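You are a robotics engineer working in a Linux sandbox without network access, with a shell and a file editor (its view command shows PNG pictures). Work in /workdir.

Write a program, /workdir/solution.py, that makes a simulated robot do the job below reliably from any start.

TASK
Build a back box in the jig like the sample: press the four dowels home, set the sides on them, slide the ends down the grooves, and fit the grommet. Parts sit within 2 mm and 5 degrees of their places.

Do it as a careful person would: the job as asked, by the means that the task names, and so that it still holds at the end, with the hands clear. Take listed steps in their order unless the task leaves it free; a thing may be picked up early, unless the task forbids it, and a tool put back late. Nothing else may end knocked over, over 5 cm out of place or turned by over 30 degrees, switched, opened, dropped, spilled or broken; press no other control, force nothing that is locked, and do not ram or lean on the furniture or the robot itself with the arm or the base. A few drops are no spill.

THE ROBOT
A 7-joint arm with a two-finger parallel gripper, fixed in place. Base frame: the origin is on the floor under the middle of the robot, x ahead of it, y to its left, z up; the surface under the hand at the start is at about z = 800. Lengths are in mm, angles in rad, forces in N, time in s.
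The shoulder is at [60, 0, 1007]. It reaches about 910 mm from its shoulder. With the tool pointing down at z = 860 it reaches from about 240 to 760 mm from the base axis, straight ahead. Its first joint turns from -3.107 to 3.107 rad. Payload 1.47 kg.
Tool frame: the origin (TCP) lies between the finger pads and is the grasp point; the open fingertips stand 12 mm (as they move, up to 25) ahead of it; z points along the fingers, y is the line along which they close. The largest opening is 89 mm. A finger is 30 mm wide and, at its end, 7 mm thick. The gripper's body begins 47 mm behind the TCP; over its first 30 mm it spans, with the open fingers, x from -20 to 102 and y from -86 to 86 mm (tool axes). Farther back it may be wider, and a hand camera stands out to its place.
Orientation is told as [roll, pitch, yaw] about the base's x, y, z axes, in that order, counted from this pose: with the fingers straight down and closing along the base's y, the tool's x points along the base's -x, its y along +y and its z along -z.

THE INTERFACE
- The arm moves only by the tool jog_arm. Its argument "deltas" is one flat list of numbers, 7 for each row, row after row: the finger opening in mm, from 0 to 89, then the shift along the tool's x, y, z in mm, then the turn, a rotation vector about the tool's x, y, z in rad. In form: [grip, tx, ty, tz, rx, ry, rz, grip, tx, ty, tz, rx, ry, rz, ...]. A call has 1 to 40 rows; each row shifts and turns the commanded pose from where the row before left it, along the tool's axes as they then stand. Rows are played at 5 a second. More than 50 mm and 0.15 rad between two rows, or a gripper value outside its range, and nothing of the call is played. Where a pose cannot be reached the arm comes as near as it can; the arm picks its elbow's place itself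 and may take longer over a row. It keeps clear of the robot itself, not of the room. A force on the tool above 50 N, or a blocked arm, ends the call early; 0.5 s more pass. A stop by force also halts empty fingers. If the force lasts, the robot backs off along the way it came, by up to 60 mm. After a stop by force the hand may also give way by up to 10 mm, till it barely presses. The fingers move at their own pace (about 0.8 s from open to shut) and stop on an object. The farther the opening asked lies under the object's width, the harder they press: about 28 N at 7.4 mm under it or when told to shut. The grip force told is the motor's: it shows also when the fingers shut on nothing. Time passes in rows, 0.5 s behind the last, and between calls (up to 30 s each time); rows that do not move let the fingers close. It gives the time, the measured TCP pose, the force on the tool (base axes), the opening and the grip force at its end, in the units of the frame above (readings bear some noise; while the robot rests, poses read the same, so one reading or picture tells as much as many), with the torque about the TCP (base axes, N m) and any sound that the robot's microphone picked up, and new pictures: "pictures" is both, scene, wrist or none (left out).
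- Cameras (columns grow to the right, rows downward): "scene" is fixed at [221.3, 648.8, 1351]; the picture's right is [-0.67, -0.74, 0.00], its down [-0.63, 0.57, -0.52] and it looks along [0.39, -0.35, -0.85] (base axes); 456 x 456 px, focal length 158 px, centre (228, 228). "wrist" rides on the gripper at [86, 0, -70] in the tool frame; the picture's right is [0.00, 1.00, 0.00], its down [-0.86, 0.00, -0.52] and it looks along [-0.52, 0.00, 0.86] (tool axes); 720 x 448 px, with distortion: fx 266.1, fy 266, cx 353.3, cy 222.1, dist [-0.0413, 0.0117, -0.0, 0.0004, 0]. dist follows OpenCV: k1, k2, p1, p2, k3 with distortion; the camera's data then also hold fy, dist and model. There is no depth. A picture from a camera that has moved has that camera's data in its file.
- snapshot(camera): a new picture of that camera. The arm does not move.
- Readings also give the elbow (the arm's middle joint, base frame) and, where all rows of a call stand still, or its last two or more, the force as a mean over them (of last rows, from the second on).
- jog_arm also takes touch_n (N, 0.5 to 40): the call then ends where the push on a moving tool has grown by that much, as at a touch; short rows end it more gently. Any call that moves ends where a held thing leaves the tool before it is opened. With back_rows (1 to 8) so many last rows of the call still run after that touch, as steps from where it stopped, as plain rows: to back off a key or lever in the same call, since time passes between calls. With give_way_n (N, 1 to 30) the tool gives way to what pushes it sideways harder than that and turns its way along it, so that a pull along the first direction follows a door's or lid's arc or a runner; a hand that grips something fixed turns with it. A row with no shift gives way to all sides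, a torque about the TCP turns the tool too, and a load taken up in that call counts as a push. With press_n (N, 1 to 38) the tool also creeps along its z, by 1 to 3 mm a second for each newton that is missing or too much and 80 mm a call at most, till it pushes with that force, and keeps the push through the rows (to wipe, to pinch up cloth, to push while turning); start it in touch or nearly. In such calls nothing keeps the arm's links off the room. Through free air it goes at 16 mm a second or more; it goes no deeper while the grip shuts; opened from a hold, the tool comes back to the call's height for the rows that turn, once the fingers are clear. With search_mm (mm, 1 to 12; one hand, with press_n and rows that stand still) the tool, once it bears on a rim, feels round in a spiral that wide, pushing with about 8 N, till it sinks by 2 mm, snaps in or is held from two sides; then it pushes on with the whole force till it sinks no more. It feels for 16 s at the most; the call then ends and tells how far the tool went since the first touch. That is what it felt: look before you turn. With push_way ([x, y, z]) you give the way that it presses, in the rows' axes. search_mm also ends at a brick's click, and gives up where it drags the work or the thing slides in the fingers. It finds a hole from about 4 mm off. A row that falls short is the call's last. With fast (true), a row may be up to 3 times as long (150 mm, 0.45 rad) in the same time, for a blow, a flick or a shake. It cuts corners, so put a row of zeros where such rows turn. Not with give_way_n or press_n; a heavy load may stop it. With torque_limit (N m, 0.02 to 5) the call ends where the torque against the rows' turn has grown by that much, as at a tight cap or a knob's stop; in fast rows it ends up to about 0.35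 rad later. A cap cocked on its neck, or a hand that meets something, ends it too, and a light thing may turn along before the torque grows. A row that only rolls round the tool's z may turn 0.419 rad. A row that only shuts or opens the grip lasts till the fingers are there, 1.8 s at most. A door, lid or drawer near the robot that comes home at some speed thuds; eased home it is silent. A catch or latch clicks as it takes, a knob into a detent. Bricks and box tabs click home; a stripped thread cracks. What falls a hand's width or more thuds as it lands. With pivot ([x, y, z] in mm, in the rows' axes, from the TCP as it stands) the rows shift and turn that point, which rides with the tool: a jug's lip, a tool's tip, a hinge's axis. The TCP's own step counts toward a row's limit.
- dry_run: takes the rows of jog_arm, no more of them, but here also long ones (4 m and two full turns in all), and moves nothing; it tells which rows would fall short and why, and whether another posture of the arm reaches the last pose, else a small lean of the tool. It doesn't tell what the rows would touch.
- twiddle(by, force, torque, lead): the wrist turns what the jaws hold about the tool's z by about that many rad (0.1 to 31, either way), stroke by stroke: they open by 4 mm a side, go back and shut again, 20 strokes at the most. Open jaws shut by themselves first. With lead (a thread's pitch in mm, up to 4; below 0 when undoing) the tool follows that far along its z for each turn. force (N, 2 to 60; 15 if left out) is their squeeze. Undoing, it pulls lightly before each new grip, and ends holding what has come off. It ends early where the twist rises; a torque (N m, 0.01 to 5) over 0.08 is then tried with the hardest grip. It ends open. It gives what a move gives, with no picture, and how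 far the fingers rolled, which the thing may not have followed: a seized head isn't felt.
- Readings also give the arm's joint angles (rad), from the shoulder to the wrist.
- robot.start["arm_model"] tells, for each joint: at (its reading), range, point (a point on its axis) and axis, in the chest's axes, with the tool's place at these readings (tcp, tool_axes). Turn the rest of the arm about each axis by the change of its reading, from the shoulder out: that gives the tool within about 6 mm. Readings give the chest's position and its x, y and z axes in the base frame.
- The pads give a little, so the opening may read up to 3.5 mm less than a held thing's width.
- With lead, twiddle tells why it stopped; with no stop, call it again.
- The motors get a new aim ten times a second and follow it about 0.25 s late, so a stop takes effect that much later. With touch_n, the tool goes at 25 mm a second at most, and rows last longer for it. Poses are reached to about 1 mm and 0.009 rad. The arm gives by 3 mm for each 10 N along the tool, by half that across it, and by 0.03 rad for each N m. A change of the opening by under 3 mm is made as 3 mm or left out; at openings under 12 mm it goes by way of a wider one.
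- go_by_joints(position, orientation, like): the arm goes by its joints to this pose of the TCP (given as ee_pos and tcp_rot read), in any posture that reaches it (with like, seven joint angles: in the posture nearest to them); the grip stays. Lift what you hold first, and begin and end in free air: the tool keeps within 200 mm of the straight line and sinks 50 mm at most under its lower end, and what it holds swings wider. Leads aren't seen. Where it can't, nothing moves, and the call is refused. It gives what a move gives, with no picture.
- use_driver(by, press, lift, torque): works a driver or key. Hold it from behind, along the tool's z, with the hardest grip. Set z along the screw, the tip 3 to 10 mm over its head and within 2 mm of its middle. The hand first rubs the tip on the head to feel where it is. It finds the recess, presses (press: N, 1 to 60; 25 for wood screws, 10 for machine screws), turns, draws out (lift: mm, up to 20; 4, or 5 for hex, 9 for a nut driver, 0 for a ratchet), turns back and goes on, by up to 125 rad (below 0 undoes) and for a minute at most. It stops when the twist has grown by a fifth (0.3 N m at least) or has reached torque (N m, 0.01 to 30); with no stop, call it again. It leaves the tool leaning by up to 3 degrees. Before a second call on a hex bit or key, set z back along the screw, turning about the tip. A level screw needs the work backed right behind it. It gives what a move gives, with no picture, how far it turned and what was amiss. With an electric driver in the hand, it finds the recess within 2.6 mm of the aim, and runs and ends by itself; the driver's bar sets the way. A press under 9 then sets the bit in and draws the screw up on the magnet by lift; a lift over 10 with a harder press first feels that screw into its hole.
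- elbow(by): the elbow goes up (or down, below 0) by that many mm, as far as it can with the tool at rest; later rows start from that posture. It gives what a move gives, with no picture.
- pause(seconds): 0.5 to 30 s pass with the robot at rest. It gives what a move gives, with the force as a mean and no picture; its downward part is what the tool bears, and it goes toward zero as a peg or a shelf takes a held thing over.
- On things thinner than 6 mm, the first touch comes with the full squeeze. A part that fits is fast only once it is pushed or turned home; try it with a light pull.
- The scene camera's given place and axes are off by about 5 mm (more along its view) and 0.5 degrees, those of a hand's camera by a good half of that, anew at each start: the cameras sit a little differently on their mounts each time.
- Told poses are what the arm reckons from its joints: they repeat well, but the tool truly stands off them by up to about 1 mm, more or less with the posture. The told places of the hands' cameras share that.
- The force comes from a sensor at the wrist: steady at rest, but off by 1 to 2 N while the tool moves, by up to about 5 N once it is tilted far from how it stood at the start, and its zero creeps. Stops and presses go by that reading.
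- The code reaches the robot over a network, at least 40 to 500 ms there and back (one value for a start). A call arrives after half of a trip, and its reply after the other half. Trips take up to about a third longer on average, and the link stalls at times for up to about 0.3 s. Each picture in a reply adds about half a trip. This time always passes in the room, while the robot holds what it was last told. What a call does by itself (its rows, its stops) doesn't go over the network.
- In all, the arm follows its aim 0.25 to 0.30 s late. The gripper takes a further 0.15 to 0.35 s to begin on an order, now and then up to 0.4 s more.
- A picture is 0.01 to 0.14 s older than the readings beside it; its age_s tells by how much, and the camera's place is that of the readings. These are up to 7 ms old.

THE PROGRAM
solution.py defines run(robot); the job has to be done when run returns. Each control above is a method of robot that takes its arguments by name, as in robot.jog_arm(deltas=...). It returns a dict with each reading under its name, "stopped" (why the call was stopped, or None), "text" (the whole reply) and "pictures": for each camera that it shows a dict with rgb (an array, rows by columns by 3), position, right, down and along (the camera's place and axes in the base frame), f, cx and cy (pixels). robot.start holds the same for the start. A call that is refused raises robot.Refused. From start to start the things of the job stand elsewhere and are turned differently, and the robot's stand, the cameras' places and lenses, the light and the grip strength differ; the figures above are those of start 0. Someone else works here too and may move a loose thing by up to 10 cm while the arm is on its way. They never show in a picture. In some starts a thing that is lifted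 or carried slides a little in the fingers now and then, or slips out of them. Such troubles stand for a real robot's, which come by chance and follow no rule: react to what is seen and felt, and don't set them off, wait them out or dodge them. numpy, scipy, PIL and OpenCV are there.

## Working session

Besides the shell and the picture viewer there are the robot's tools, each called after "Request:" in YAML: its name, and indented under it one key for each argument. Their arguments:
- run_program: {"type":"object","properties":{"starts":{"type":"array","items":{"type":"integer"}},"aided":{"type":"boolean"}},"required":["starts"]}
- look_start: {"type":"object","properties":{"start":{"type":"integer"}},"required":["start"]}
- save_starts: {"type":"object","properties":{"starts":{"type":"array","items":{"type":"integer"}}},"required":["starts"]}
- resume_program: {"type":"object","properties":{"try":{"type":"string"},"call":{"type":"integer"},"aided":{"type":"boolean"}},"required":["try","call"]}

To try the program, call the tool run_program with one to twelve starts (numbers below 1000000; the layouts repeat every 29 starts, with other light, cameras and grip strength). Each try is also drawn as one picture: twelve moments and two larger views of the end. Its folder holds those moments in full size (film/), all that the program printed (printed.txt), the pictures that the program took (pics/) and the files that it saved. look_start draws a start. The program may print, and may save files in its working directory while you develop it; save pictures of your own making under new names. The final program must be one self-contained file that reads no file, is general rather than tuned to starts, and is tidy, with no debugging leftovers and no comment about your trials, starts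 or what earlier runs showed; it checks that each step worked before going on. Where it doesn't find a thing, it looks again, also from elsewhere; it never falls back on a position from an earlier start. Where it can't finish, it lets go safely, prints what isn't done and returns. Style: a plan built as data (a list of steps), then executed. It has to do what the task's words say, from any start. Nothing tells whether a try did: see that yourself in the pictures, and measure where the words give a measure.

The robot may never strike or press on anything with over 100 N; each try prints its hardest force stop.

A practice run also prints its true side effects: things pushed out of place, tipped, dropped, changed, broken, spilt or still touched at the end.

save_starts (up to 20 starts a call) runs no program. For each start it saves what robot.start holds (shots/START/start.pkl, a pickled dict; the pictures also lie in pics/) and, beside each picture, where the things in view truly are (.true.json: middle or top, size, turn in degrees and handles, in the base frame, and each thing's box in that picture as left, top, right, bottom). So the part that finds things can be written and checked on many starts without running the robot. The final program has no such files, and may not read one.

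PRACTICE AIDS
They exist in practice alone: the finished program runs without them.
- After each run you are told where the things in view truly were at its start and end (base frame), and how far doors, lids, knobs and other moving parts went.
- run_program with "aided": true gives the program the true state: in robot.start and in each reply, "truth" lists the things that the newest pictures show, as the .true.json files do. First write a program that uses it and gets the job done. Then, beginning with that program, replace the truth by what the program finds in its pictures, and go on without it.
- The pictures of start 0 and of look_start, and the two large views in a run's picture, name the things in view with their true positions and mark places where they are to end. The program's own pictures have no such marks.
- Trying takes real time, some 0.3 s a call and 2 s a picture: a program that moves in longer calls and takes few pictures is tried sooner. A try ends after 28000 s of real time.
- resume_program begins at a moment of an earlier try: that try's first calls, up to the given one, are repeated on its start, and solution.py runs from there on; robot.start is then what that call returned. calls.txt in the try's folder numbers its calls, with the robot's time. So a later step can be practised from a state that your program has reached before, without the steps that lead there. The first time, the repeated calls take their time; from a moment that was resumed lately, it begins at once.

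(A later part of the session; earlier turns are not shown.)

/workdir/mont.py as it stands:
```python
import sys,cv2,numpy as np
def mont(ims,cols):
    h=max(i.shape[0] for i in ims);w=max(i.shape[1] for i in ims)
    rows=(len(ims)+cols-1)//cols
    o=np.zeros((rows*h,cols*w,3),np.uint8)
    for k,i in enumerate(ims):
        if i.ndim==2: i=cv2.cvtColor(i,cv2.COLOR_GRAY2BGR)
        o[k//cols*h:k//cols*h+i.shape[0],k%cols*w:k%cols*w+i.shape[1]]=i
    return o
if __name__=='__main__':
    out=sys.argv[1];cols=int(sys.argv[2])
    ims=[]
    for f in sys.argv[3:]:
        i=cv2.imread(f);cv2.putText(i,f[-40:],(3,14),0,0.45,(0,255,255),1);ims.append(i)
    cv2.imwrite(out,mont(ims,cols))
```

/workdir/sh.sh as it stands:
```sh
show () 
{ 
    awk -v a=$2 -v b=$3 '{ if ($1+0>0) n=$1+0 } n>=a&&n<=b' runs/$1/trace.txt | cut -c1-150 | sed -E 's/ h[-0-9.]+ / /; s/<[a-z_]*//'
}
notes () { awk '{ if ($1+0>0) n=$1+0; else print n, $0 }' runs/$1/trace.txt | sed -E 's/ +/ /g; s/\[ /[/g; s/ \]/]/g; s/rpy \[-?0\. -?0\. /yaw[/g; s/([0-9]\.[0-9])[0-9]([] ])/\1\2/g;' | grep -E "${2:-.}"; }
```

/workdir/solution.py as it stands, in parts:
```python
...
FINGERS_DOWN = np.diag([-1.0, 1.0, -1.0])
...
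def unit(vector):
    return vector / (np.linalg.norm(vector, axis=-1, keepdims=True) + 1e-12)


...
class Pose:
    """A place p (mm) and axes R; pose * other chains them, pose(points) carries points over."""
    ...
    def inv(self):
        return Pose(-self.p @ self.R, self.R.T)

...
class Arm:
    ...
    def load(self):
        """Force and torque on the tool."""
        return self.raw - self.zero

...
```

```bash
cd /workdir && . ./sh.sh; notes 016_start6 'STEP|TROUBLE|sunk|proud|grip' | head -24; n=$(notes 016_start6 'sunk' | head -1 | cut -d' ' -f1); show 016_start6 $((n-10)) $((n+45)) | grep -v match
```

```text
 STEP find_jig
7 STEP find_loose_parts
20 STEP persist dowel 1
20 grip [0. 0. 2.] rpy [180. -13.7 0.] 0.44
21 grip [0. 0. 2.] rpy [180. -13.7 0.] 0.44
32 sunk [1. 1.2] depth 2.4 offset [-0.0 0.0 5.5]
39 proud 7.46
52 proud 4.86
63 proud 4.56
74 proud 4.66
75 TROUBLE the dowel 1 stands 5 mm too high
102 TROUBLE the dowel 1 was not found
129 TROUBLE the dowel 1 was not found
156 TROUBLE the dowel 1 was not found
158 STEP persist dowel 2
158 grip [0. 0. 2.] rpy [180. -9.1 0.] 0.25
159 grip [0. 0. 2.] rpy [180. -9.1 0.] 0.25
172 sunk [0.8 1.] depth 2.6 offset [-0.1 -0.2 5.3]
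179 proud 7.61
192 proud 4.51
204 proud 4.51
216 proud 4.31
217 TROUBLE the dowel 2 stands 4 mm too high
244 TROUBLE the dowel 2 was not found
22 settle [-45.5 -130.3 50.0] a[0.3 -0.1 -0.0] z[-0.0 13.7] F[-0.3 -0.0 -0.3] T[-0.01 -0.04 -0.01] w 16.5   
23 rise [-45.3 -130.2 26.9] a[0.1 -0.2 0.4] z[-0.0 13.7] F[-0.0 -0.1 0.1] T[0.01 0.01 0.00] w 16.5   
24 pick [-45.3 -130.2 27.1] a[0.1 -0.2 0.2] z[-0.0 13.7] F[-0.0 -0.1 0.1] T[0.01 0.00 0.00] w 16.5   PIC
25 grip [-45.3 -130.2 27.1] a[0.1 -0.2 0.2] z[-0.0 13.7] F[-0.0 -0.1 0.1] T[0.02 0.01 0.00] w 5.9   
26 rise [-45.3 -130.4 39.2] a[0.2 0.1 0.1] z[-0.0 13.7] F[-0.0 -0.1 -0.2] T[0.02 -0.01 -0.01] w 5.9   
27 travel [-61.5 38.2 54.9] a[-0.3 -0.2 0.2] z[-0.0 13.7] F[-0.1 -0.2 -0.0] T[0.03 0.00 0.00] w 5.9   PIC
    seat [0.02 0.58 0.  ] rpy [0. 0. 0.] 0.79
28 stand_in_hole [-62.1 38.5 42.0] a[0.3 0.2 0.1] z[-0.0 13.7] F[-0.0 0.2 0.2] T[-0.03 -0.02 0.00] w 5.9   
29 rise [-61.8 39.0 38.8] a[0.0 -0.4 0.0] z[-0.0 13.7] F[0.2 -0.0 0.9] T[0.01 0.01 0.01] w 5.9 STOP 6: F changed by as much as was
30 bear [-61.7 38.8 37.8] a[0.2 -1.3 -3.3] z[-0.2 13.7] F[0.2 1.0 3.9] T[0.06 -0.03 -0.01] w 5.9   
31 bear [-62.0 38.6 37.6] a[0.9 -2.0 -8.1] z[0.3 13.7] F[-0.0 1.6 7.8] T[0.05 0.02 0.01] w 5.9   
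32 bear [-61.8 38.6 36.6] a[1.0 -2.1 -10.1] z[0.0 13.8] F[0.3 0.4 10.0] T[0.02 -0.02 0.00] w 5.9   
    sunk [1.  1.2] depth 2.49 offset [-0.05  0.08  5.51]
33 bear [-61.4 38.0 37.9] a[0.2 0.5 -1.0] z[-0.1 13.7] F[-0.5 0.3 2.3] T[0.01 0.07 0.01] w 5.9   
34 bear [-61.5 40.0 39.0] a[-0.7 -0.3 0.5] z[-0.2 13.6] F[0.3 -0.1 0.8] T[-0.02 0.03 0.00] w 5.9   
35 grip [-61.7 40.0 39.1] a[-0.5 -0.4 0.4] z[-0.2 13.6] F[0.2 0.1 -0.1] T[-0.01 0.04 0.00] w 16.0   
36 rise [-62.2 39.7 64.3] a[-0.0 -0.0 -0.1] z[-0.2 13.6] F[0.2 0.2 -0.3] T[-0.01 0.01 0.00] w 16.0   
37 grip [-62.1 39.7 64.2] a[-0.1 -0.1 0.0] z[-0.2 13.6] F[0.1 0.2 -0.4] T[-0.02 0.02 0.00] w 0.0   
38 travel [-60.0 38.3 64.3] a[-0.4 0.6 -0.1] z[-3.1 11.9] F[0.3 0.1 -0.1] T[-0.03 0.06 0.00] w 0.0   
39 rise [-59.6 39.1 49.9] a[-0.7 -0.4 0.0] z[-3.1 11.9] F[0.0 -0.2 0.8] T[0.04 -0.02 0.01] w 0.0 STOP 13: F changed by as much as was
    proud 7.46
40 bear [-61.3 38.3 49.6] a[0.4 -0.7 -4.9] z[-2.9 11.2] F[-0.0 -0.9 5.1] T[0.01 0.01 0.01] w 0.0   
41 bear [-60.8 38.4 49.4] a[1.0 -1.3 -10.1] z[-3.1 11.2] F[0.0 -1.7 9.8] T[0.01 0.03 0.01] w 0.0   
42 bear [-61.1 38.1 49.2] a[1.4 -2.4 -15.5] z[-3.3 11.7] F[0.6 -2.8 16.0] T[-0.01 0.01 0.02] w 0.0   
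43 bear [-61.7 37.0 45.9] a[2.4 -3.0 -18.1] z[-3.1 10.8] F[-0.9 -2.4 18.0] T[0.04 -0.01 0.01] w 0.0   
44 bear [-61.8 36.4 45.5] a[2.1 -4.2 -23.4] z[-2.5 11.3] F[0.3 -2.5 23.4] T[0.04 -0.04 0.00] w 0.0   
45 bear [-61.7 36.5 45.2] a[2.4 -5.9 -28.9] z[-2.9 11.3] F[1.1 -2.2 28.2] T[0.09 -0.03 0.00] w 0.0   
46 bear [-61.4 36.2 45.1] a[2.9 -7.1 -34.3] z[-3.2 11.8] F[0.3 -2.3 33.3] T[0.11 -0.01 -0.02] w 0.0   
47 bear [-61.1 35.8 45.3] a[2.1 -5.0 -22.5] z[-2.9 11.2] F[-0.2 2.2 21.8] T[0.16 0.01 -0.01] w 0.0   
48 bear [-61.1 35.7 45.4] a[1.2 -1.5 -9.6] z[-2.9 11.3] F[-0.1 -1.3 10.2] T[0.06 0.01 0.00] w 0.0   
49 bear [-61.2 36.7 46.6] a[0.4 -0.4 -0.4] z[-3.3 12.1] F[-0.1 -0.1 1.3] T[0.05 -0.02 0.00] w 0.0   
50 rise [-61.0 36.5 51.8] a[0.2 -0.2 0.1] z[-3.3 12.1] F[-0.1 -0.0 0.0] T[0.02 -0.02 0.00] w 0.0   
51 settle [-60.3 38.7 51.8] a[-0.1 0.2 0.1] z[-2.9 11.6] F[-0.3 -0.0 0.1] T[0.03 -0.06 0.00] w 0.0   
52 rise [-60.8 39.3 47.3] a[0.3 -0.3 0.0] z[-3.0 11.6] F[-0.0 -0.0 0.4] T[-0.02 0.03 0.01] w 0.0 STOP 6: F changed by as much as was 
    proud 4.86
53 bear [-59.9 38.3 47.1] a[0.0 -0.7 -5.1] z[-3.1 11.2] F[0.0 0.2 4.9] T[0.00 0.05 0.00] w 0.0   
54 bear [-60.4 38.5 46.9] a[0.2 -1.2 -10.1] z[-3.1 11.6] F[0.8 -1.1 9.9] T[0.01 0.04 0.01] w 0.0   
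55 bear [-60.9 38.9 46.5] a[1.3 -2.3 -15.2] z[-3.2 11.4] F[0.6 -0.6 15.2] T[0.03 0.07 0.01] w 0.0   
56 bear [-61.6 38.8 46.1] a[3.0 -3.3 -20.3] z[-3.0 11.4] F[-0.4 -1.5 19.8] T[0.01 0.09 0.00] w 0.0   
57 bear [-62.0 38.7 45.9] a[3.2 -4.6 -25.7] z[-3.0 11.2] F[-0.2 0.0 24.2] T[0.06 0.08 -0.01] w 0.0   
58 bear [-62.0 38.6 45.8] a[3.7 -5.4 -30.9] z[-3.0 11.3] F[0.1 -1.3 29.1] T[0.05 0.08 0.00] w 0.0   
59 bear [-62.0 39.0 46.2] a[0.0 0.0 0.0] z[-3.1 11.7] F[0.9 -2.4 35.0] T[-0.04 0.02 0.01] w 0.0 STOP 4: the arm was blocked; the commanded
60 press_home [-62.1 39.6 46.6] a[0.2 -0.6 -0.4] z[-3.1 11.8] F[0.8 -0.9 2.4] T[-0.00 0.04 0.00] w 0.0   
61 rise [-62.1 39.4 48.5] a[0.2 -0.4 1.7] z[-3.1 11.7] F[0.0 -0.1 -0.2] T[0.01 0.00 -0.01] w 0.0   
62 settle [-59.8 38.6 49.1] a[-0.5 -0.2 1.1] z[-3.1 11.7] F[0.2 -0.1 -0.1] T[0.01 0.01 0.00] w 0.0   
63 rise [-60.0 38.3 47.0] a[-0.2 0.1 0.0] z[-3.1 11.7] F[-0.2 -0.0 0.8] T[-0.02 0.01 -0.01] w 0.0 STOP 4: F changed by as much as was
    proud 4.56
64 bear [-60.8 39.3 46.8] a[0.2 -1.2 -5.1] z[-3.1 11.4] F[0.9 -0.2 5.3] T[0.01 0.01 0.00] w 0.0   
65 bear [-60.8 39.1 46.6] a[1.3 -2.4 -10.3] z[-3.0 11.4] F[-0.4 -0.5 10.5] T[0.00 0.06 0.00] w 0.0   
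66 bear [-60.9 38.3 46.3] a[1.7 -2.9 -15.3] z[-2.9 11.6] F[0.1 -0.9 15.5] T[0.03 0.09 0.01] w 0.0   
67 bear [-61.1 38.5 46.0] a[2.6 -3.7 -20.5] z[-3.2 11.3] F[-0.3 -1.5 20.1] T[0.05 0.07 0.00] w 0.0   
68 bear [-61.7 38.3 45.8] a[3.1 -4.9 -25.9] z[-3.1 11.2] F[0.6 -1.6 25.0] T[0.05 0.09 -0.01] w 0.0   
69 bear [-61.7 38.2 45.6] a[3.6 -6.2 -31.3] z[-3.3 11.4] F[0.8 -3.5 31.2] T[0.02 0.11 0.00] w 0.0   
70 bear [-62.0 38.5 46.2] a[0.0 0.0 0.0] z[-2.5 11.3] F[0.5 -1.4 36.1] T[-0.03 0.06 0.01] w 0.0 STOP 4: the arm was blocked; the commanded
71 press_home [-62.4 39.0 46.2] a[0.4 -0.5 0.0] z[-2.5 11.4] F[1.0 -0.7 2.8] T[-0.02 0.03 0.01] w 0.0   
72 rise [-62.4 38.7 48.1] a[0.4 -0.2 2.1] z[-2.6 11.3] F[-0.0 0.1 0.1] T[-0.03 0.03 0.00] w 0.0   
73 settle [-60.3 39.0 49.3] a[-0.2 0.0 0.9] z[-2.9 11.7] F[0.1 0.2 -0.0] T[-0.01 0.02 0.00] w 0.0   
74 rise [-60.3 39.0 47.1] a[-0.2 0.0 0.0] z[-2.9 11.7] F[-0.0 -0.3 0.3] T[-0.00 0.01 0.01] w 0.0 STOP 3: F changed by as much as was 
    proud 4.66
75 rise [-60.5 38.9 51.4] a[0.0 0.1 -0.3] z[-2.9 11.7] F[-0.1 -0.0 -0.2] T[-0.01 -0.02 0.00] w 0.0   
    TROUBLE the dowel 1 stands 5 mm too high
76 grip [-60.1 39.4 51.6] a[-0.3 -0.4 -0.5] z[-3.0 11.6] F[-0.1 -0.1 -0.0] T[-0.01 0.01 0.00] w 10.1   
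77 rise [-60.3 38.8 76.3] a[-0.2 0.1 -0.2] z[-3.0 11.6] F[-0.1 -0.1 -0.0] T[-0.00 0.01 0.00] w 10.1   
```

```bash
cd /workdir && cat dev.py snaps.py; python3 - <<'E'
import pickle,numpy as np
from solution import *
for run in ('016_start6','016_start21','016_start22','016_start3','016_start16'):
    L=pickle.load(open(f'runs/{run}/log.pkl','rb')); last=None
    print(run)
    for i,o in enumerate(L):
        T=o.get('truth')
        if not T or i<10: continue
        if isinstance(T,dict): T=T['things']
        ref=Pose(*o['ref'])
        s=sorted((tuple(ref.inv(t['centre']).round().astype(int).tolist()),t['tilt']) for t in T if t['name']=='wooden dowel' and ref.inv(t['centre'])[1]>20)
        if s and s!=last: print('  ',i+1,s); last=s
E
```

```text
import json,glob,pickle,sys,os
import numpy as np
for f in sorted(glob.glob('/workdir/src/[a-z]_*.py')): exec(compile(open(f).read(),f,'exec'))
from mont import mont
np.set_printoptions(suppress=True,linewidth=200,precision=2)
CAM_IN_TOOL=Pose((86.7,.6,-71.4),np.array([(0,1,.0027),(-.8563,.0015,-.5165),(-.5165,-.0023,.8563)]).T)
def loadview(f,mount=np.zeros(6),opening=89,cit=CAM_IN_TOOL):
    d=json.load(open(f.replace('.png','.json'))); d['rgb']=cv2.imread(f)[...,::-1].copy()
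    v=View(d,None,opening,mount); v.tool=v.told*cit.inv; v.file=f; return v
def draw(v,things,z=3,pad=25,gam=.6,box=None):
    pts=[]
    for sh,P in things:
        p,_=sh.edges(P.inv(v.pose.p)); p=P(p); pts.append(v.pixel(p[v.sees(p)]))
    a=np.vstack(pts)
    if box is None:
        if not len(a): return np.zeros((10,10,3),np.uint8)
        x0,y0=np.maximum(a.min(0)-pad,0).astype(int); x1,y1=(a.max(0)+pad).astype(int)
    else: x0,y0,x1,y1=box
    im=(255*(v.rgb[y0:y1,x0:x1,::-1]/255.)**gam).astype(np.uint8); im=cv2.resize(im,None,fx=z,fy=z,interpolation=cv2.INTER_CUBIC)
    for q,c in zip(pts,[(0,255,0),(255,255,0),(0,255,255),(255,0,255)]*9):
        for u in q: cv2.circle(im,tuple(np.rint(((u-[x0,y0]+.5)*z-.5)*16).astype(int)),14,c,-1,cv2.LINE_AA,4)
    return im
def runviews(run):
    log=pickle.load(open(f'runs/{run}/log.pkl','rb')); F=sorted(glob.glob(f'runs/{run}/pics/*_wrist.png')); F=[f for f in F if not f.endswith('000_wrist.png')]
    out={}
    for f,(i,o) in zip(F,[(i,o) for i,o in enumerate(log) if o['pic']]):
        d=json.load(open(f.replace('.png','.json'))); d['rgb']=cv2.imread(f)[...,::-1].copy()
        tool=Pose(o['ee_pos'],Rotation.from_euler('xyz',o['tcp_rot']).as_matrix()@FINGERS_DOWN)
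        v=View(d,tool,o['width'],log[-1]['mount']); v.file=f; v.who=o['who']; v.back=Pose(*log[-1]['ref']); out[i+1]=v
    return out
def cut(v,box,z=3,gam=.7):
    x0,y0,x1,y1=box; im=v.rgb[y0:y1,x0:x1,::-1].astype(float); im=255*np.clip(im/np.percentile(im,99.5),0,1)**gam
    return cv2.resize(im.astype(np.uint8),None,fx=z,fy=z,interpolation=cv2.INTER_CUBIC)
import re,glob,sys
for f in sorted(glob.glob(f'runs/{sys.argv[1]}_*/trace.txt')):
    L=open(f).read().split('\n'); out=[]
    for i,l in enumerate(L):
        if ' snap ' in l:
            F=lambda k:float(re.findall(r'F\[(.*?)\]',k)[0].split()[2])
            rel=[k for k in L[:i] if 'released' in k]
            m=re.search(r'at (\d+) N',l)
            out.append(f'{F(L[i-1]) if "F[" in L[i-1] else 0:.0f}>{F(l):.0f}'+(f'!{m[1]}' if m else '')+(' ('+','.join(f'{float(x):.0f}' for x in re.findall(r'rpy \[(.*?)\]',rel[-1])[0].split()[:2])+')' if rel else ''))
    if out: print(f[5:-10],*out,sep='  ')
016_start6
   27 [((-61, 43, 30), 0)]
   78 [((-62, 44, 10), 5)]
   165 [((-62, 44, 10), 5), ((63, 43, 30), 0)]
   220 [((-62, 44, 10), 4), ((63, 44, 10), 4)]
   226 [((63, 44, 10), 4)]
   227 [((-62, 44, 10), 4), ((63, 44, 10), 4)]
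   229 [((63, 44, 10), 4)]
   230 [((-62, 44, 10), 4), ((63, 44, 10), 4)]
   231 [((63, 44, 10), 4)]
   232 [((-62, 44, 10), 4)]
   233 [((-62, 44, 10), 4), ((63, 44, 10), 4)]
   236 [((63, 44, 10), 4)]
   239 [((-62, 44, 10), 4)]
   240 [((-62, 44, 10), 4), ((63, 44, 10), 4)]
   241 [((-62, 44, 10), 4)]
   242 [((-62, 44, 10), 4), ((63, 44, 10), 4)]
   244 [((-62, 44, 10), 4)]
   247 [((-62, 44, 10), 4), ((63, 44, 10), 4)]
   256 [((63, 44, 10), 4)]
   257 [((-62, 44, 10), 4), ((63, 44, 10), 4)]
   264 [((63, 44, 10), 4)]
   265 [((-62, 44, 10), 4), ((63, 44, 10), 4)]
   266 [((63, 44, 10), 4)]
   267 [((-62, 44, 10), 4), ((63, 44, 10), 4)]
   268 [((63, 44, 10), 4)]
   271 [((-62, 44, 10), 4), ((63, 44, 10), 4)]
   277 [((63, 44, 10), 4)]
   279 [((-62, 44, 10), 4), ((63, 44, 10), 4)]
   322 [((-62, 44, 10), 4), ((62, 44, 11), 4)]
   350 [((-62, 44, 11), 4)]
   361 [((-62, 44, 11), 4), ((62, 43, 11), 4)]
   365 [((-62, 44, 11), 4)]
   384 [((-59, 65, 3), 110), ((64, 65, 3), 110)]
   397 [((-59, 77, -9), 90), ((65, 76, -9), 90)]
   442 [((65, 76, -9), 90)]
   449 [((-59, 77, -9), 90), ((65, 76, -9), 90)]
   499 [((-59, 77, -9), 90)]
   501 [((-59, 77, -9), 90), ((65, 76, -9), 90)]
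   502 [((-59, 77, -9), 90)]
   543 [((65, 76, -9), 90)]
   549 [((-59, 77, -9), 90), ((65, 76, -9), 90)]
016_start21
   28 [((-62, 44, 30), 0)]
   81 [((-62, 44, 10), 4)]
   96 [((-62, 45, 31), 0)]
   165 [((-62, 44, 10), 4)]
   177 [((-62, 44, 31), 1)]
   248 [((-62, 44, 6), 2), ((62, 43, 29), 1)]
   278 [((-62, 44, 6), 1), ((62, 44, 6), 2)]
   308 [((-62, 44, 6), 1), ((63, 43, 6), 1)]
   335 [((-62, 44, 6), 1)]
016_start22
   27 [((-62, 44, 30), 1)]
   63 [((-61, 45, 6), 2), ((63, 45, 29), 1)]
   119 [((-61, 45, 6), 1), ((63, 43, 10), 4)]
   122 [((63, 43, 10), 4)]
   123 [((-61, 45, 6), 1), ((63, 43, 10), 4)]
   125 [((63, 43, 10), 4)]
   126 [((-61, 45, 6), 1), ((63, 43, 10), 4)]
   128 [((63, 43, 10), 4)]
   129 [((-61, 45, 6), 1), ((63, 43, 10), 4)]
   131 [((-61, 45, 6), 1)]
   132 [((-61, 45, 6), 1), ((63, 43, 10), 4)]
   135 [((63, 43, 10), 4)]
   137 [((-61, 45, 6), 1)]
   141 [((-61, 45, 6), 1), ((63, 43, 10), 4)]
   142 [((63, 43, 10), 4)]
   143 [((-61, 45, 6), 1)]
   144 [((-61, 45, 6), 1), ((63, 43, 10), 4)]
   146 [((-61, 45, 6), 1)]
   148 [((-61, 45, 6), 1), ((63, 43, 10), 4)]
   150 [((63, 43, 10), 4)]
   163 [((-61, 45, 6), 1)]
   164 [((63, 43, 10), 4)]
   165 [((-61, 45, 6), 1), ((63, 43, 10), 4)]
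   167 [((63, 43, 10), 4)]
   170 [((-61, 45, 6), 1), ((63, 43, 10), 4)]
   173 [((-61, 45, 6), 1)]
   183 [((-61, 45, 6), 1), ((63, 43, 10), 4)]
   220 [((63, 43, 10), 4)]
   221 [((-61, 44, 6), 0), ((63, 43, 10), 4)]
   223 [((63, 43, 10), 4)]
   224 [((-61, 44, 6), 0), ((63, 43, 10), 4)]
   232 [((-61, 44, 6), 0)]
016_start3
   27 [((-62, 44, 29), 0)]
   61 [((-63, 43, 5), 2), ((62, 45, 30), 0)]
   90 [((-64, 43, 5), 1), ((60, 45, 5), 0)]
   122 [((-64, 43, 5), 1), ((60, 46, 5), 0)]
   149 [((-64, 43, 5), 1), ((60, 45, 5), 0)]
   153 [((60, 45, 5), 0)]
   155 [((-64, 43, 5), 1), ((60, 45, 5), 0)]
016_start16
   27 [((-61, 43, 30), 0)]
   56 [((-62, 44, 6), 1), ((62, 43, 31), 0)]
   86 [((-62, 44, 6), 1), ((62, 44, 5), 1)]
   115 [((-62, 44, 6), 0), ((63, 44, 5), 1)]
   137 [((-62, 44, 6), 0)]
```

```bash
cd /workdir && . ./sh.sh; for r in 21 22 3 16; do echo == $r; notes 016_start$r 'STEP|TROUBLE|sunk|proud|grip' | awk '/dowel 3/{exit} {print}' | tail -n +3 | uniq -f1 | tr '\n' ';'; echo; done
```

```text
== 21
21 STEP persist dowel 1;21 grip [0. 0. 2.] rpy [180. -9.1 0.] 0.26;35 sunk [0.5 1.4] depth 2.4 offset [0.1 0.2 5.5];42 proud 7.41;57 proud 4.51;67 proud 4.31;77 proud 4.41;78 TROUBLE the dowel 1 stands 4 mm too high;89 grip [-0. -0. 2.] rpy [180. -9.1 0.] 0.26;90 grip [0. -0. 2.] rpy [180. -9.1 0.] 0.26;102 sunk [0.4 0.1] depth 2.1 offset [-0.3 -0.3 5.8];108 sunk [-0. -0.] depth 0.9 offset [-0.0 1.6 7.0];117 sunk [0.7 0.7] depth 2.9 offset [0.0 -1.4 5.0];125 proud 7.61;138 proud 4.41;162 TROUBLE the dowel 1 stands 4 mm too high;170 grip [-0. 0. 2.] rpy [180. -9.1 0.] 0.26;171 grip [0. 0. 2.] rpy [180. -9.1 0.] 0.26;183 sunk [0.4 0.1] depth 2.8 offset [-0.1 -0.6 5.2];189 sunk [-0. -0.4] depth 1.6 offset [-0.1 1.7 6.3];196 sunk [0.8 1.1] depth 4.2 offset [0.0 -1.4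 3.7];204 proud 7.61;219 proud 4.71;229 proud 4.41;240 proud 0.01;241 STEP persist dowel 2;241 grip [0. 0. 2.] rpy [180. -4.5 0.] 0.11;253 sunk [0.7 1.2] depth 2.6 offset [0.1 -0.0 5.3];260 proud 7.34;270 proud 0.04;
== 22
20 STEP persist dowel 1;20 grip [0. 0. 2.] rpy [180. -11.4 0.] 0.35;33 sunk [0.6 1.4] depth 2.4 offset [-0.2 -0.0 5.5];40 proud 7.62;54 proud 0.42;55 STEP persist dowel 2;55 grip [0. 0. 2.] rpy [180. -6.8 0.] 0.17;70 sunk [1.1 0.8] depth 2.7 offset [-0.4 -0.6 5.2];77 proud 7.77;91 proud 4.47;103 proud 4.27;115 proud 4.47;116 TROUBLE the dowel 2 stands 4 mm too high;137 grip [0. 0. 2.] rpy [180. -6.8 0.] 0.18;138 TROUBLE the dowel 2 is not where it was;152 grip [1.5 0. 0.] rpy [90. -0. 90.] 0.59;153 grip [1.5 0. 0.] rpy [90. 0. 90.] 0.59;158 TROUBLE the dowel 2 is not in the fingers;169 grip [1.5 0. -0.] rpy [-90. 0. -90.] 0.6;170 grip [1.5 7. 0.] rpy [-90. 0. -90.] 1.4;174 TROUBLE the dowel 2 is not in the fingers;
== 3
20 STEP persist dowel 1;20 grip [0. 0. 2.] rpy [180. -11.4 0.] 0.34;34 sunk [1. 1.4] depth 2.7 offset [0.0 -0.4 5.2];42 proud 7.46;53 proud 0.46;54 STEP persist dowel 2;54 grip [0. 0. 2.] rpy [180. -9.1 0.] 0.24;66 sunk [0.5 1.4] depth 2.5 offset [0.1 -0.1 5.4];73 proud 6.91;81 proud -0.29;
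== 16
20 STEP persist dowel 1;20 grip [0. 0. 2.] rpy [180. -4.5 0.] 0.11;33 sunk [1.1 1.1] depth 2.5 offset [-0.1 0.0 5.4];39 proud 7.79;48 proud 0.09;49 STEP persist dowel 2;49 grip [0. 0. 2.] rpy [180. -4.5 0.] 0.11;63 sunk [0.5 2.5] depth 4.1 offset [0.4 -0.2 3.8];69 proud 4.69;78 proud -0.61;
```

```bash
cd /workdir && ls runs | cut -c1-3 | uniq | tr '\n' ' '; for r in 011 012 013 014; do python3 snaps.py $r; done; python3 - <<'E'
import pickle,numpy as np,glob
from solution import *
for run in sorted(glob.glob('runs/016_*')):
    L=pickle.load(open(f'{run}/log.pkl','rb')); seen=set()
    for i,o in enumerate(L):
        p=o['job']['part']
        if o['who']=='rise<press_home' and 'dowel' in p and p not in seen:
            seen.add(p); R=o['ref'][1]; s=''; p0=np.array(o['ee_pos'])
            for k in L[i+1:i+12]:
                if k['who']!='bear<press': break
                F=k['load'][:3]@R; d=(k['ee_pos']-p0)@R
                s+=f" |{F[2]:.0f} r{100*F[0]/F[2]:.0f},{100*F[1]/F[2]:.0f} d{d[0]:.0f},{d[1]:.0f},{-d[2]:.1f}"
            if p[-1] in '12': print(run[14:],p[-1],'lean%.0f'%np.degrees(np.arccos(-o['aim'][1][2,2])),s)
E
```

```text
002 004 005 006 007 008 009 010 011 012 013 014 015 016 014_start1  27>36!61 (1,8)  20>20 (-1,-7)  20>20 (-0,-2)  23>23 (-1,-1)
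014_start20  14>14 (1,3)  15>15 (0,-1)  18>19 (1,-1)  15>15 (1,-3)
0 1 lean0  |4 r1,10 d1,-2,1.2 |8 r-0,-3 d0,-1,2.1 |13 r-0,-3 d-0,-1,2.6 |16 r-3,0 d0,-1,4.1 |20 r-1,-4 d1,-1,4.5 |25 r-0,2 d-1,-1,5.0 |29 r-2,2 d0,-1,6.8
0 2 lean0  |4 r-1,6 d0,-1,0.8 |8 r-1,1 d0,-1,1.9 |12 r-1,-2 d0,-1,2.5 |15 r-2,1 d0,-1,4.1 |16 r-0,6 d0,-1,7.7
1 1 lean0  |4 r3,-1 d0,0,1.1 |9 r9,-1 d1,-0,1.8 |13 r4,-0 d-0,0,2.6 |17 r-1,3 d-0,0,3.1 |19 r-1,-1 d-1,-1,4.4 |24 r-1,2 d-1,0,4.9 |24 r3,4 d1,-1,8.3
1 2 lean0  |4 r4,-5 d2,-1,0.7 |7 r5,-0 d1,-0,1.8 |12 r4,-0 d2,-0,2.4 |14 r4,0 d1,-0,3.5 |19 r4,3 d1,-0,4.5 |23 r1,0 d2,-0,4.8 |23 r-1,1 d0,-1,9.5
10 1 lean0  |5 r-0,-7 d0,-1,0.4 |8 r-6,-2 d-0,-2,1.7 |12 r-2,2 d0,-1,2.5 |16 r-0,3 d0,-0,3.0 |20 r-1,5 d-0,-0,3.4 |24 r-0,3 d1,-0,4.5 |28 r1,4 d1,-1,5.3 |28 r-1,0 d-0,-2,8.6
10 2 leannan  |5 r2,6 d-0,-1,-0.0 |10 r2,-1 d1,0,0.6 |13 r1,0 d-1,-0,1.6 |13 r-2,2 d1,-1,5.7
11 1 lean0  |4 r1,2 d-1,-0,0.8 |9 r5,-5 d2,0,1.5 |12 r5,1 d-1,-1,2.3 |17 r-1,-0 d-0,0,2.5 |20 r0,1 d0,-1,4.1 |24 r-1,1 d0,0,4.6 |26 r-0,2 d-0,-1,8.0
11 2 lean0  |5 r-1,-1 d-0,-1,0.3 |9 r-4,-3 d0,-0,1.4 |13 r3,3 d0,0,2.7 |17 r2,2 d1,0,3.7 |20 r3,3 d1,-0,4.3 |23 r3,3 d0,0,5.2 |24 r-3,0 d-1,-1,9.5
16 1 lean4  |4 r0,-15 d-1,0,1.0 |8 r1,-4 d-0,0,2.4 |13 r-0,-3 d-2,0,3.1 |16 r-1,-3 d-1,-0,4.7 |18 r2,-3 d-0,-1,8.3
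16 2 lean4  |5 r2,-7 d0,0,0.3 |9 r1,-4 d0,1,0.8 |14 r-1,-4 d-1,0,1.9 |14 r-3,-2 d1,-1,6.1
20 1 lean0  |4 r-1,-0 d-1,-1,1.1 |8 r-0,-2 d0,-0,2.0 |11 r-1,-2 d-0,-1,3.2 |15 r-1,-3 d-1,-1,4.1 |16 r-6,6 d-0,-1,7.4
20 2 lean0  |4 r-0,-10 d-0,-1,1.0 |8 r-0,0 d-1,0,2.2 |11 r0,1 d-1,-1,3.8 |14 r-0,3 d-0,0,4.4 |18 r-1,2 d-0,1,4.8 |18 r2,-5 d-0,-1,9.6
21 1 lean7  |5 r6,-13 d-0,-1,0.5 |10 r9,-11 d1,-1,1.5 |15 r7,-13 d1,0,1.7 |19 r-1,-8 d-0,-1,3.0 |23 r-1,-7 d-1,-1,4.4 |27 r-4,-7 d-1,-2,4.8 |33 r0,-5 d-1,-2,4.9
21 2 lean3  |5 r-5,-6 d-1,-1,0.5 |9 r-9,-11 d-2,-0,1.6 |13 r2,-3 d1,-1,2.8 |17 r-2,-6 d-2,-0,4.4 |21 r-3,-3 d-1,-1,4.7 |23 r-2,1 d-1,-1,8.0
22 1 lean10  |5 r2,-13 d1,-0,0.9 |9 r2,-14 d-0,-0,1.7 |13 r5,-9 d1,-1,2.5 |18 r4,-7 d1,0,2.9 |22 r3,-6 d1,0,4.5 |27 r6,-5 d2,0,4.8 |32 r4,-7 d1,-0,5.1
22 2 lean6  |4 r3,-7 d-0,-2,1.2 |9 r-1,-14 d-1,-2,2.1 |13 r-1,-13 d-1,-2,3.0 |17 r1,-5 d-0,-3,3.8 |22 r1,-4 d-1,-2,4.6 |26 r-1,-1 d-1,-2,4.8 |32 r-1,-5 d-1,-2,4.9
27 1 lean0  |5 r7,3 d0,-0,1.0 |8 r4,2 d-1,-0,2.4 |12 r-0,2 d0,-0,2.7 |16 r-1,2 d-0,-0,4.3 |16 r1,1 d0,-1,8.0
27 2 lean0  |4 r1,-4 d-2,-0,0.9 |8 r-4,-5 d-1,0,1.9 |12 r0,-3 d0,-1,2.2 |16 r3,0 d-0,0,4.1 |18 r2,2 d0,-1,7.9
28 1 lean0  |4 r-3,5 d-0,-3,1.1 |8 r0,-1 d1,-1,1.8 |12 r1,-3 d0,-2,2.4 |16 r0,-3 d0,-1,4.0 |20 r-0,1 d1,-2,4.7 |21 r-2,9 d-0,-2,8.1
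28 2 lean0  |5 r-6,-3 d0,-1,0.3 |8 r-4,-3 d-0,-0,1.3 |12 r1,-1 d0,-1,2.6 |16 r2,1 d0,0,2.3 |20 r2,-1 d1,-1,4.3 |23 r1,2 d-1,-1,7.8
3 1 lean10  |5 r2,-15 d-0,-2,1.0 |9 r0,-18 d0,-2,1.7 |12 r3,-12 d1,-2,4.2 |16 r4,-10 d2,-3,4.9 |21 r1,-7 d2,-3,5.1 |24 r-1,2 d1,-3,8.1
3 2 lean8  |5 r4,-10 d-1,-0,1.0 |8 r3,-10 d-0,0,2.2 |13 r4,-4 d0,0,2.7 |16 r3,-4 d-1,0,4.4 |19 r4,-5 d-0,-0,8.0
6 1 lean12  |5 r-1,-18 d-2,-1,0.3 |10 r0,-17 d-1,-1,0.5 |16 r4,-17 d-2,-1,0.7 |18 r-5,-13 d-2,-2,4.0 |23 r1,-11 d-2,-3,4.4 |28 r4,-8 d-2,-3,4.7 |33 r1,-7 d-2,-3,4.8
6 2 lean7  |6 r8,-7 d0,-1,0.5 |9 r3,-13 d-1,-1,1.6 |14 r-2,-9 d-1,-1,2.8 |18 r-5,-7 d-1,-0,3.2 |23 r-3,-5 d-1,-1,4.6 |28 r1,-9 d-1,-1,5.0 |33 r1,-4 d-1,-1,5.1<stdin>:13: RuntimeWarning: invalid value encountered in arccos
```

```bash
cd /workdir && . ./sh.sh; notes 016_start3 'STEP|TROUBLE|seat|FOUND|grip|spot|in hand|height' | uniq -f1 | head -52; n=$(notes 016_start3 'left the tool' | head -1 | cut -d' ' -f1); show 016_start3 $((n-3)) $((n+14)) | grep -v match
```

```text
 STEP find_jig
7 STEP find_loose_parts
14 FOUND far side [-111.2 -171.1 5.] yaw[2.3] 0.6 true [8. 1. -0.] yaw 4 tilt 0
17 FOUND near side [-241.6 2.0 5.] yaw[-149.7] 0.8 true [-0. -0. -0.] yaw -148 tilt 0
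20 FOUND grommet [300.9 -71.7 -2.5] yaw[75.8] 0.6 true [-0. 1. -1.] yaw 167 tilt 0
20 STEP persist dowel 1
20 grip [0. 0. 2.] rpy [180. -11.4 0.] 0.34
27 seat [-2.0 -1.0 0.] yaw[0.] 0.76
54 STEP persist dowel 2
54 grip [0. 0. 2.] rpy [180. -9.1 0.] 0.24
61 seat [-1.8 1.5 0.] yaw[0.] 0.79
82 STEP persist dowel 3
82 grip [0. 0. 2.] rpy [180. 0. 0.] 0.02
90 seat [-0.1 -1. 0.] yaw[0.] 0.72
115 STEP persist dowel 4
115 grip [0. 0. 2.] rpy [180. 0. 0.] 0.0
122 seat [0.3 1.5 0.] yaw[0.] 0.68
148 STEP persist grommet
148 grip [0. 0. -2.] rpy [180. -2.2 0.] 0.05
148 STEP persist far side
148 grip [0. 0. -3.] rpy [180. 9.1 180.] 4.28
149 TROUBLE the far side is not where it was
157 FOUND far side [-103. -170.5 5.] yaw[2.2] 0.8 true [-0. 0. -0.] yaw 4 tilt 0
157 grip [0. 0. -3.] rpy [180. 9.1 180.] 4.28
164 in hand [-0.0 0.3 -0.] yaw[-1.1] 0.6 slid [-0.4 0.3 0.1] rpy [0. 0.0 -1.0] 0.89
164 seat [-1.3 -0.0 0.] yaw[0.] 0.62
167 height 12.5 offset [0.1 0.5 12.5]
183 STEP persist near side
183 grip [0. 3.5 -3.3] rpy [-168.5 -2.2 179.5] 2.19
190 TROUBLE stopped in row 10: the held thing left the tool; the commanded pose is now the measured one
194 TROUBLE out of reach
204 STEP persist plain end
204 grip [0. 0. -7.] rpy [180. -4.5 0.] 0.12
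205 TROUBLE out of reach
217 STEP persist notched end
217 grip [0. 0. -9.] rpy [180. -2.2 0.] 0.06
220 TROUBLE out of reach
234 STEP persist grommet
234 grip [0. 0. -2.] rpy [180. -2.2 0.] 0.05
235 TROUBLE out of reach
246 STEP inspect
187 pick [-237.7 -5.3 25.4] a[-0.5 -0.3 0.7] z[-3.4 11.1] F[-0.2 -0.0 0.2] T[0.02 -0.02 -0.01] w 22.0   PIC
188 grip [-237.7 -5.3 25.4] a[-0.5 -0.3 0.7] z[-3.5 11.0] F[-0.2 -0.0 0.1] T[-0.00 0.03 -0.02] w 12.0   
189 rise [-237.9 -5.1 37.4] a[-0.3 -0.6 0.7] z[-3.4 11.1] F[-0.1 -0.1 -0.6] T[0.02 -0.02 -0.01] w 12.0   
190 travel [-188.1 -11.1 77.6] a[0.0 0.0 0.0] z[-6.4 6.1] F[-0.4 -0.2 0.1] T[0.04 -0.08 -0.02] w 0.0 STOP 10: the held thing left the tool; t
    TROUBLE stopped in row 10: the held thing left the tool; the commanded pose is now the measured one
191 grip [-188.0 -11.1 77.2] a[-0.1 -0.1 0.4] z[-6.5 6.3] F[-0.3 -0.0 0.2] T[0.02 -0.05 -0.02] w 10.0   
192 rise [-188.3 -11.6 102.2] a[0.2 0.5 0.4] z[-6.5 6.3] F[-0.2 -0.1 -0.0] T[0.02 -0.01 -0.02] w 10.0   
193 travel [-196.1 -28.0 153.6] a[-0.5 -0.2 0.0] z[-3.3 8.6] F[-0.2 -0.1 -0.1] T[0.01 -0.05 -0.02] w 88.8   PIC
194 travel [-195.5 -28.8 154.1] a[0.0 0.0 0.0] z[-3.8 8.3] F[0.2 -0.4 0.0] T[0.05 -0.00 0.00] w 88.8   PIC
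    TROUBLE out of reach
195 grip [-195.5 -28.8 153.6] a[-0.1 -0.1 0.5] z[-3.7 8.3] F[0.0 -0.2 0.0] T[0.03 0.01 -0.01] w 88.8   
196 rise [-195.0 -28.5 178.8] a[-0.5 -0.3 0.3] z[-3.7 8.3] F[-0.1 -0.2 -0.0] T[0.05 -0.02 -0.02] w 88.8   
197 travel [-196.3 -27.7 153.2] a[-0.4 -0.4 0.4] z[-3.3 8.6] F[-0.2 -0.2 0.1] T[0.04 0.00 -0.01] w 88.8   PIC
198 travel [-196.1 -27.8 153.4] a[0.0 0.0 0.0] z[-4.2 8.8] F[-0.1 -0.3 -0.1] T[0.06 -0.02 -0.02] w 88.8   PIC
    TROUBLE out of reach
199 grip [-196.1 -27.7 153.4] a[0.1 -0.1 0.0] z[-4.1 8.8] F[-0.1 -0.3 -0.1] T[0.06 -0.02 -0.02] w 88.8   
200 rise [-196.5 -27.9 178.0] a[0.5 0.1 0.4] z[-4.0 8.8] F[-0.2 -0.1 -0.0] T[0.02 -0.01 -0.01] w 88.8   
201 travel [-196.2 -28.8 153.6] a[-0.5 0.7 0.0] z[-2.7 8.4] F[-0.2 -0.1 -0.1] T[0.01 -0.03 -0.01] w 88.8   PIC
202 travel [-194.9 -28.9 154.0] a[0.0 0.0 0.0] z[-4.2 8.4] F[-0.0 -0.6 0.2] T[0.09 -0.02 -0.01] w 88.8   PIC
    TROUBLE out of reach
203 grip [-195.1 -29.1 153.7] a[0.2 0.2 0.3] z[-4.1 8.4] F[-0.2 -0.1 -0.0] T[0.00 -0.04 -0.01] w 88.8   
204 rise [-195.3 -28.6 193.3] a[0.4 -0.2 0.7] z[-4.1 8.4] F[-0.3 0.3 0.2] T[0.01 -0.08 -0.02] w 88.8   
    SKIP
    STEP persist plain end
    grip [ 0.  0. -7.] rpy [180.    -4.58   0.  ] 0.12
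```

View /workdir/runs/016_start3/film.png

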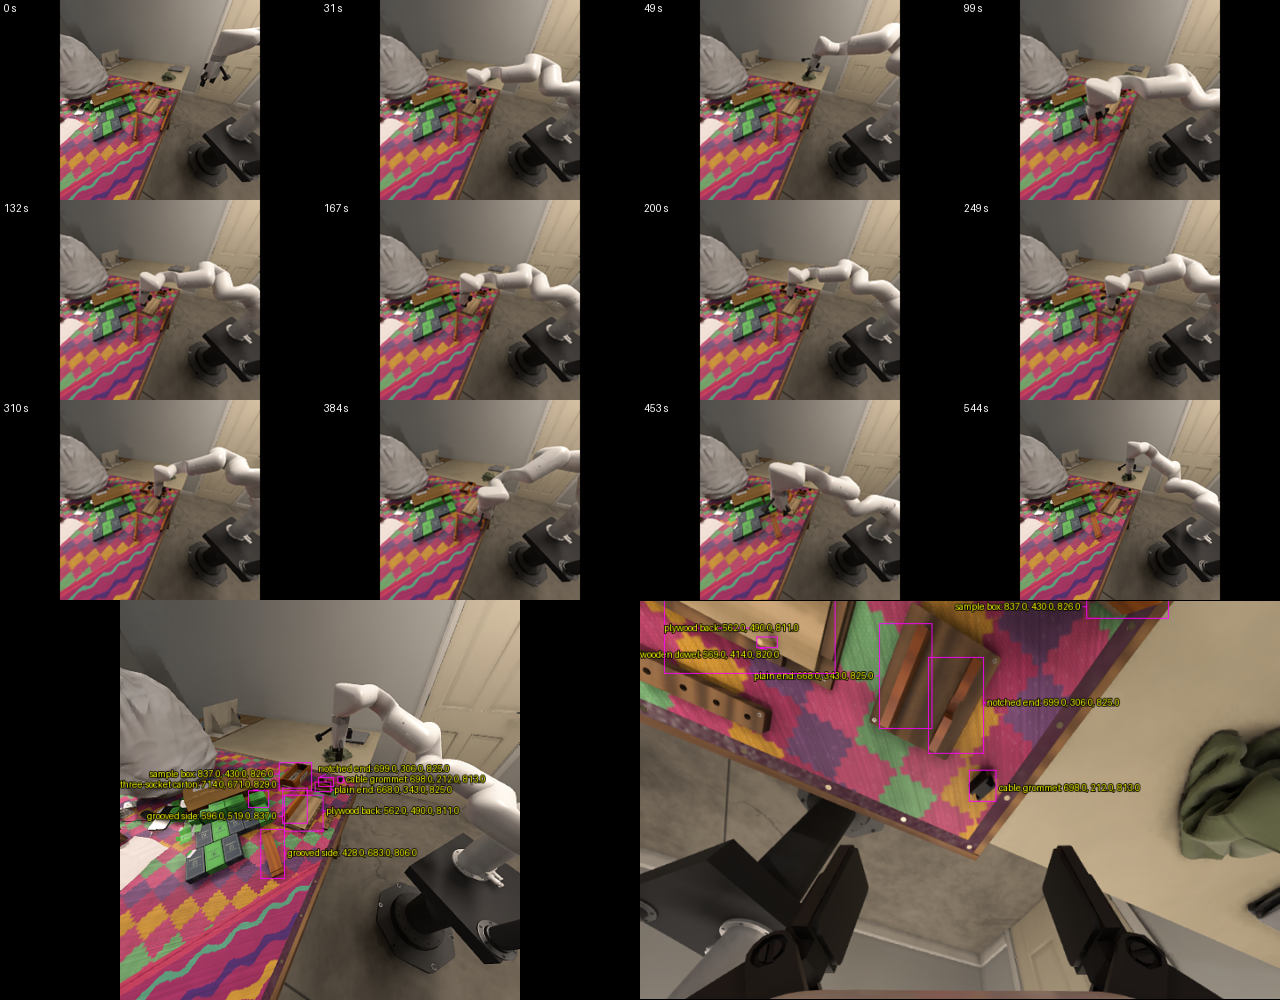

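```bash
cd /workdir && python3 - <<'E'
import pickle,numpy as np,glob,re
from solution import *
def measure(pose,sh):
    hand = pose(0, 0, -247); inward = sh - hand
    wrist = hand + 76 * unit(inward - (inward @ pose.R[:, 2]) * pose.R[:, 2]); return np.linalg.norm(wrist-sh)
L=pickle.load(open('runs/016_start3/log.pkl','rb'))
for i in (186,189,192,193,194,203,204,207,216,217,218,219,234,246):
    o=L[i]; P=Pose(o['ee_pos'],Rotation.from_euler('xyz',o['tcp_rot']).as_matrix()@FINGERS_DOWN)
    print(i+1,o['who'],o['joint angles'],o['elbow'],round(measure(P,np.array([60,0,1007]))),[l[:330] for l in o['text'].split('\n') if 'reach' in l])
for run in sorted(glob.glob('runs/01[56]_*')):
    L=pickle.load(open(f'{run}/log.pkl','rb')); J=np.array([o['joint angles'] for o in L])
    print(run[5:],'j3',J[:,2].min(),J[:,2].max(),'j4',J[:,3].min(), sum('out of reach' in o['text'] for o in L))
E
```

```text
187 pick<fit_part [1.098, 1.538, -0.019, -0.045, -0.003, 1.447, 1.463] [195.1, 262.0, 963.9] 633 []
190 travel<go [1.011, 1.449, 0.038, -0.054, 0.035, 1.609, 0.813] [216.0, 252.7, 991.1] 633 []
193 travel<go [1.054, 1.319, 0.051, -0.038, -0.051, 1.7, -0.983] [203.9, 259.1, 1028.9] 634 []
194 travel<go [1.051, 1.323, 0.056, -0.047, -0.045, 1.705, -0.927] [205.0, 258.9, 1027.9] 633 ['out of reach, approached as far as the arm can: row 3 (row 3: joint 4 at its end (1 is at the shoulder); short by 3.0 mm and 0.052 rad)']
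195 grip<recover [1.051, 1.323, 0.056, -0.047, -0.045, 1.705, -0.927] [205.0, 258.9, 1027.9] 633 []
204 rise<dev_skip [1.04, 1.134, 0.059, 0.195, -0.04, 1.651, -0.866] [203.0, 249.9, 1084.0] 645 []
205 travel<go [0.993, 1.286, 0.052, -0.065, -0.042, 1.765, -0.789] [220.2, 249.0, 1039.0] 632 ['out of reach, approached as far as the arm can: row 4 (row 4: joint 4 at its end (1 is at the shoulder); short by 21.0 mm and 0.07 rad)']
208 travel<go [0.916, 1.251, 0.052, -0.052, -0.044, 1.812, -0.817] [236.9, 235.0, 1049.0] 633 ['out of reach, approached as far as the arm can: row 4 (row 4: joint 4 at its end (1 is at the shoulder); short by 19.0 mm and 0.017 rad)']
217 rise<dev_skip [0.506, 1.148, 0.063, 0.199, -0.047, 1.756, -0.965] [311.0, 143.0, 1078.9] 646 []
218 travel<go [0.443, 1.435, 0.047, -0.054, -0.038, 1.721, -0.246] [328.1, 129.9, 995.0] 632 []
219 settle<pick [0.445, 1.466, 0.047, -0.077, -0.038, 1.712, -0.246] [327.0, 129.9, 985.0] 630 []
220 rise<pick [0.445, 1.466, 0.047, -0.077, -0.038, 1.712, -0.246] [327.0, 129.9, 985.0] 630 ['out of reach, approached as far as the arm can: row 1 (row 1: joint 4 at its end (1 is at the shoulder); short by 5.0 mm and 0.0 rad)']
235 travel<go [0.419, 1.323, 0.058, -0.049, -0.049, 1.81, -0.745] [329.8, 124.1, 1028.1] 633 ['out of reach, approached as far as the arm can: row 5 (row 5: joint 4 at its end (1 is at the shoulder); short by 15.0 mm and 0.087 rad)']
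247 travel<go [0.386, 1.279, 0.063, -0.072, -0.04, 1.906, -0.81] [333.1, 114.0, 1041.1] 631 ['out of reach, approached as far as the arm can: row 4 (row 4: joint 4 at its end (1 is at the shoulder); short by 19.0 mm and 0.052 rad)']
015_start0 j3 -0.23 0.623 j4 1.204 0
015_start11 j3 -0.501 -0.501 j4 1.866 1
015_start16 j3 -1.248 0.654 j4 0.297 1
015_start18 j3 -0.569 0.25 j4 1.115 0
015_start21 j3 -0.593 0.23 j4 0.578 0
015_start22 j3 -0.375 1.539 j4 0.316 3
015_start28 j3 -0.45 0.161 j4 0.749 0
015_start3 j3 -0.749 -0.159 j4 0.663 0
015_start5 j3 -2.206 0.065 j4 0.672 0
015_start6 j3 -0.766 -0.124 j4 0.6 0
015_start7 j3 -0.607 0.276 j4 0.663 0
015_start8 j3 -0.382 0.391 j4 0.637 0
016_start0 j3 -0.368 0.356 j4 1.182 0
016_start1 j3 -0.291 2.717 j4 1.401 0
016_start10 j3 -0.309 0.522 j4 0.789 0
016_start11 j3 -1.168 -0.173 j4 1.101 0
016_start16 j3 -1.229 -0.059 j4 0.445 0
016_start20 j3 -0.691 0.183 j4 1.325 0
016_start21 j3 -0.66 0.248 j4 0.569 0
016_start22 j3 -0.578 0.518 j4 0.487 0
016_start27 j3 -1.023 0.129 j4 0.679 0
016_start28 j3 -0.459 0.243 j4 0.742 0
016_start3 j3 -0.742 0.524 j4 -0.077 16
016_start6 j3 -1.197 -0.147 j4 0.454 0
```

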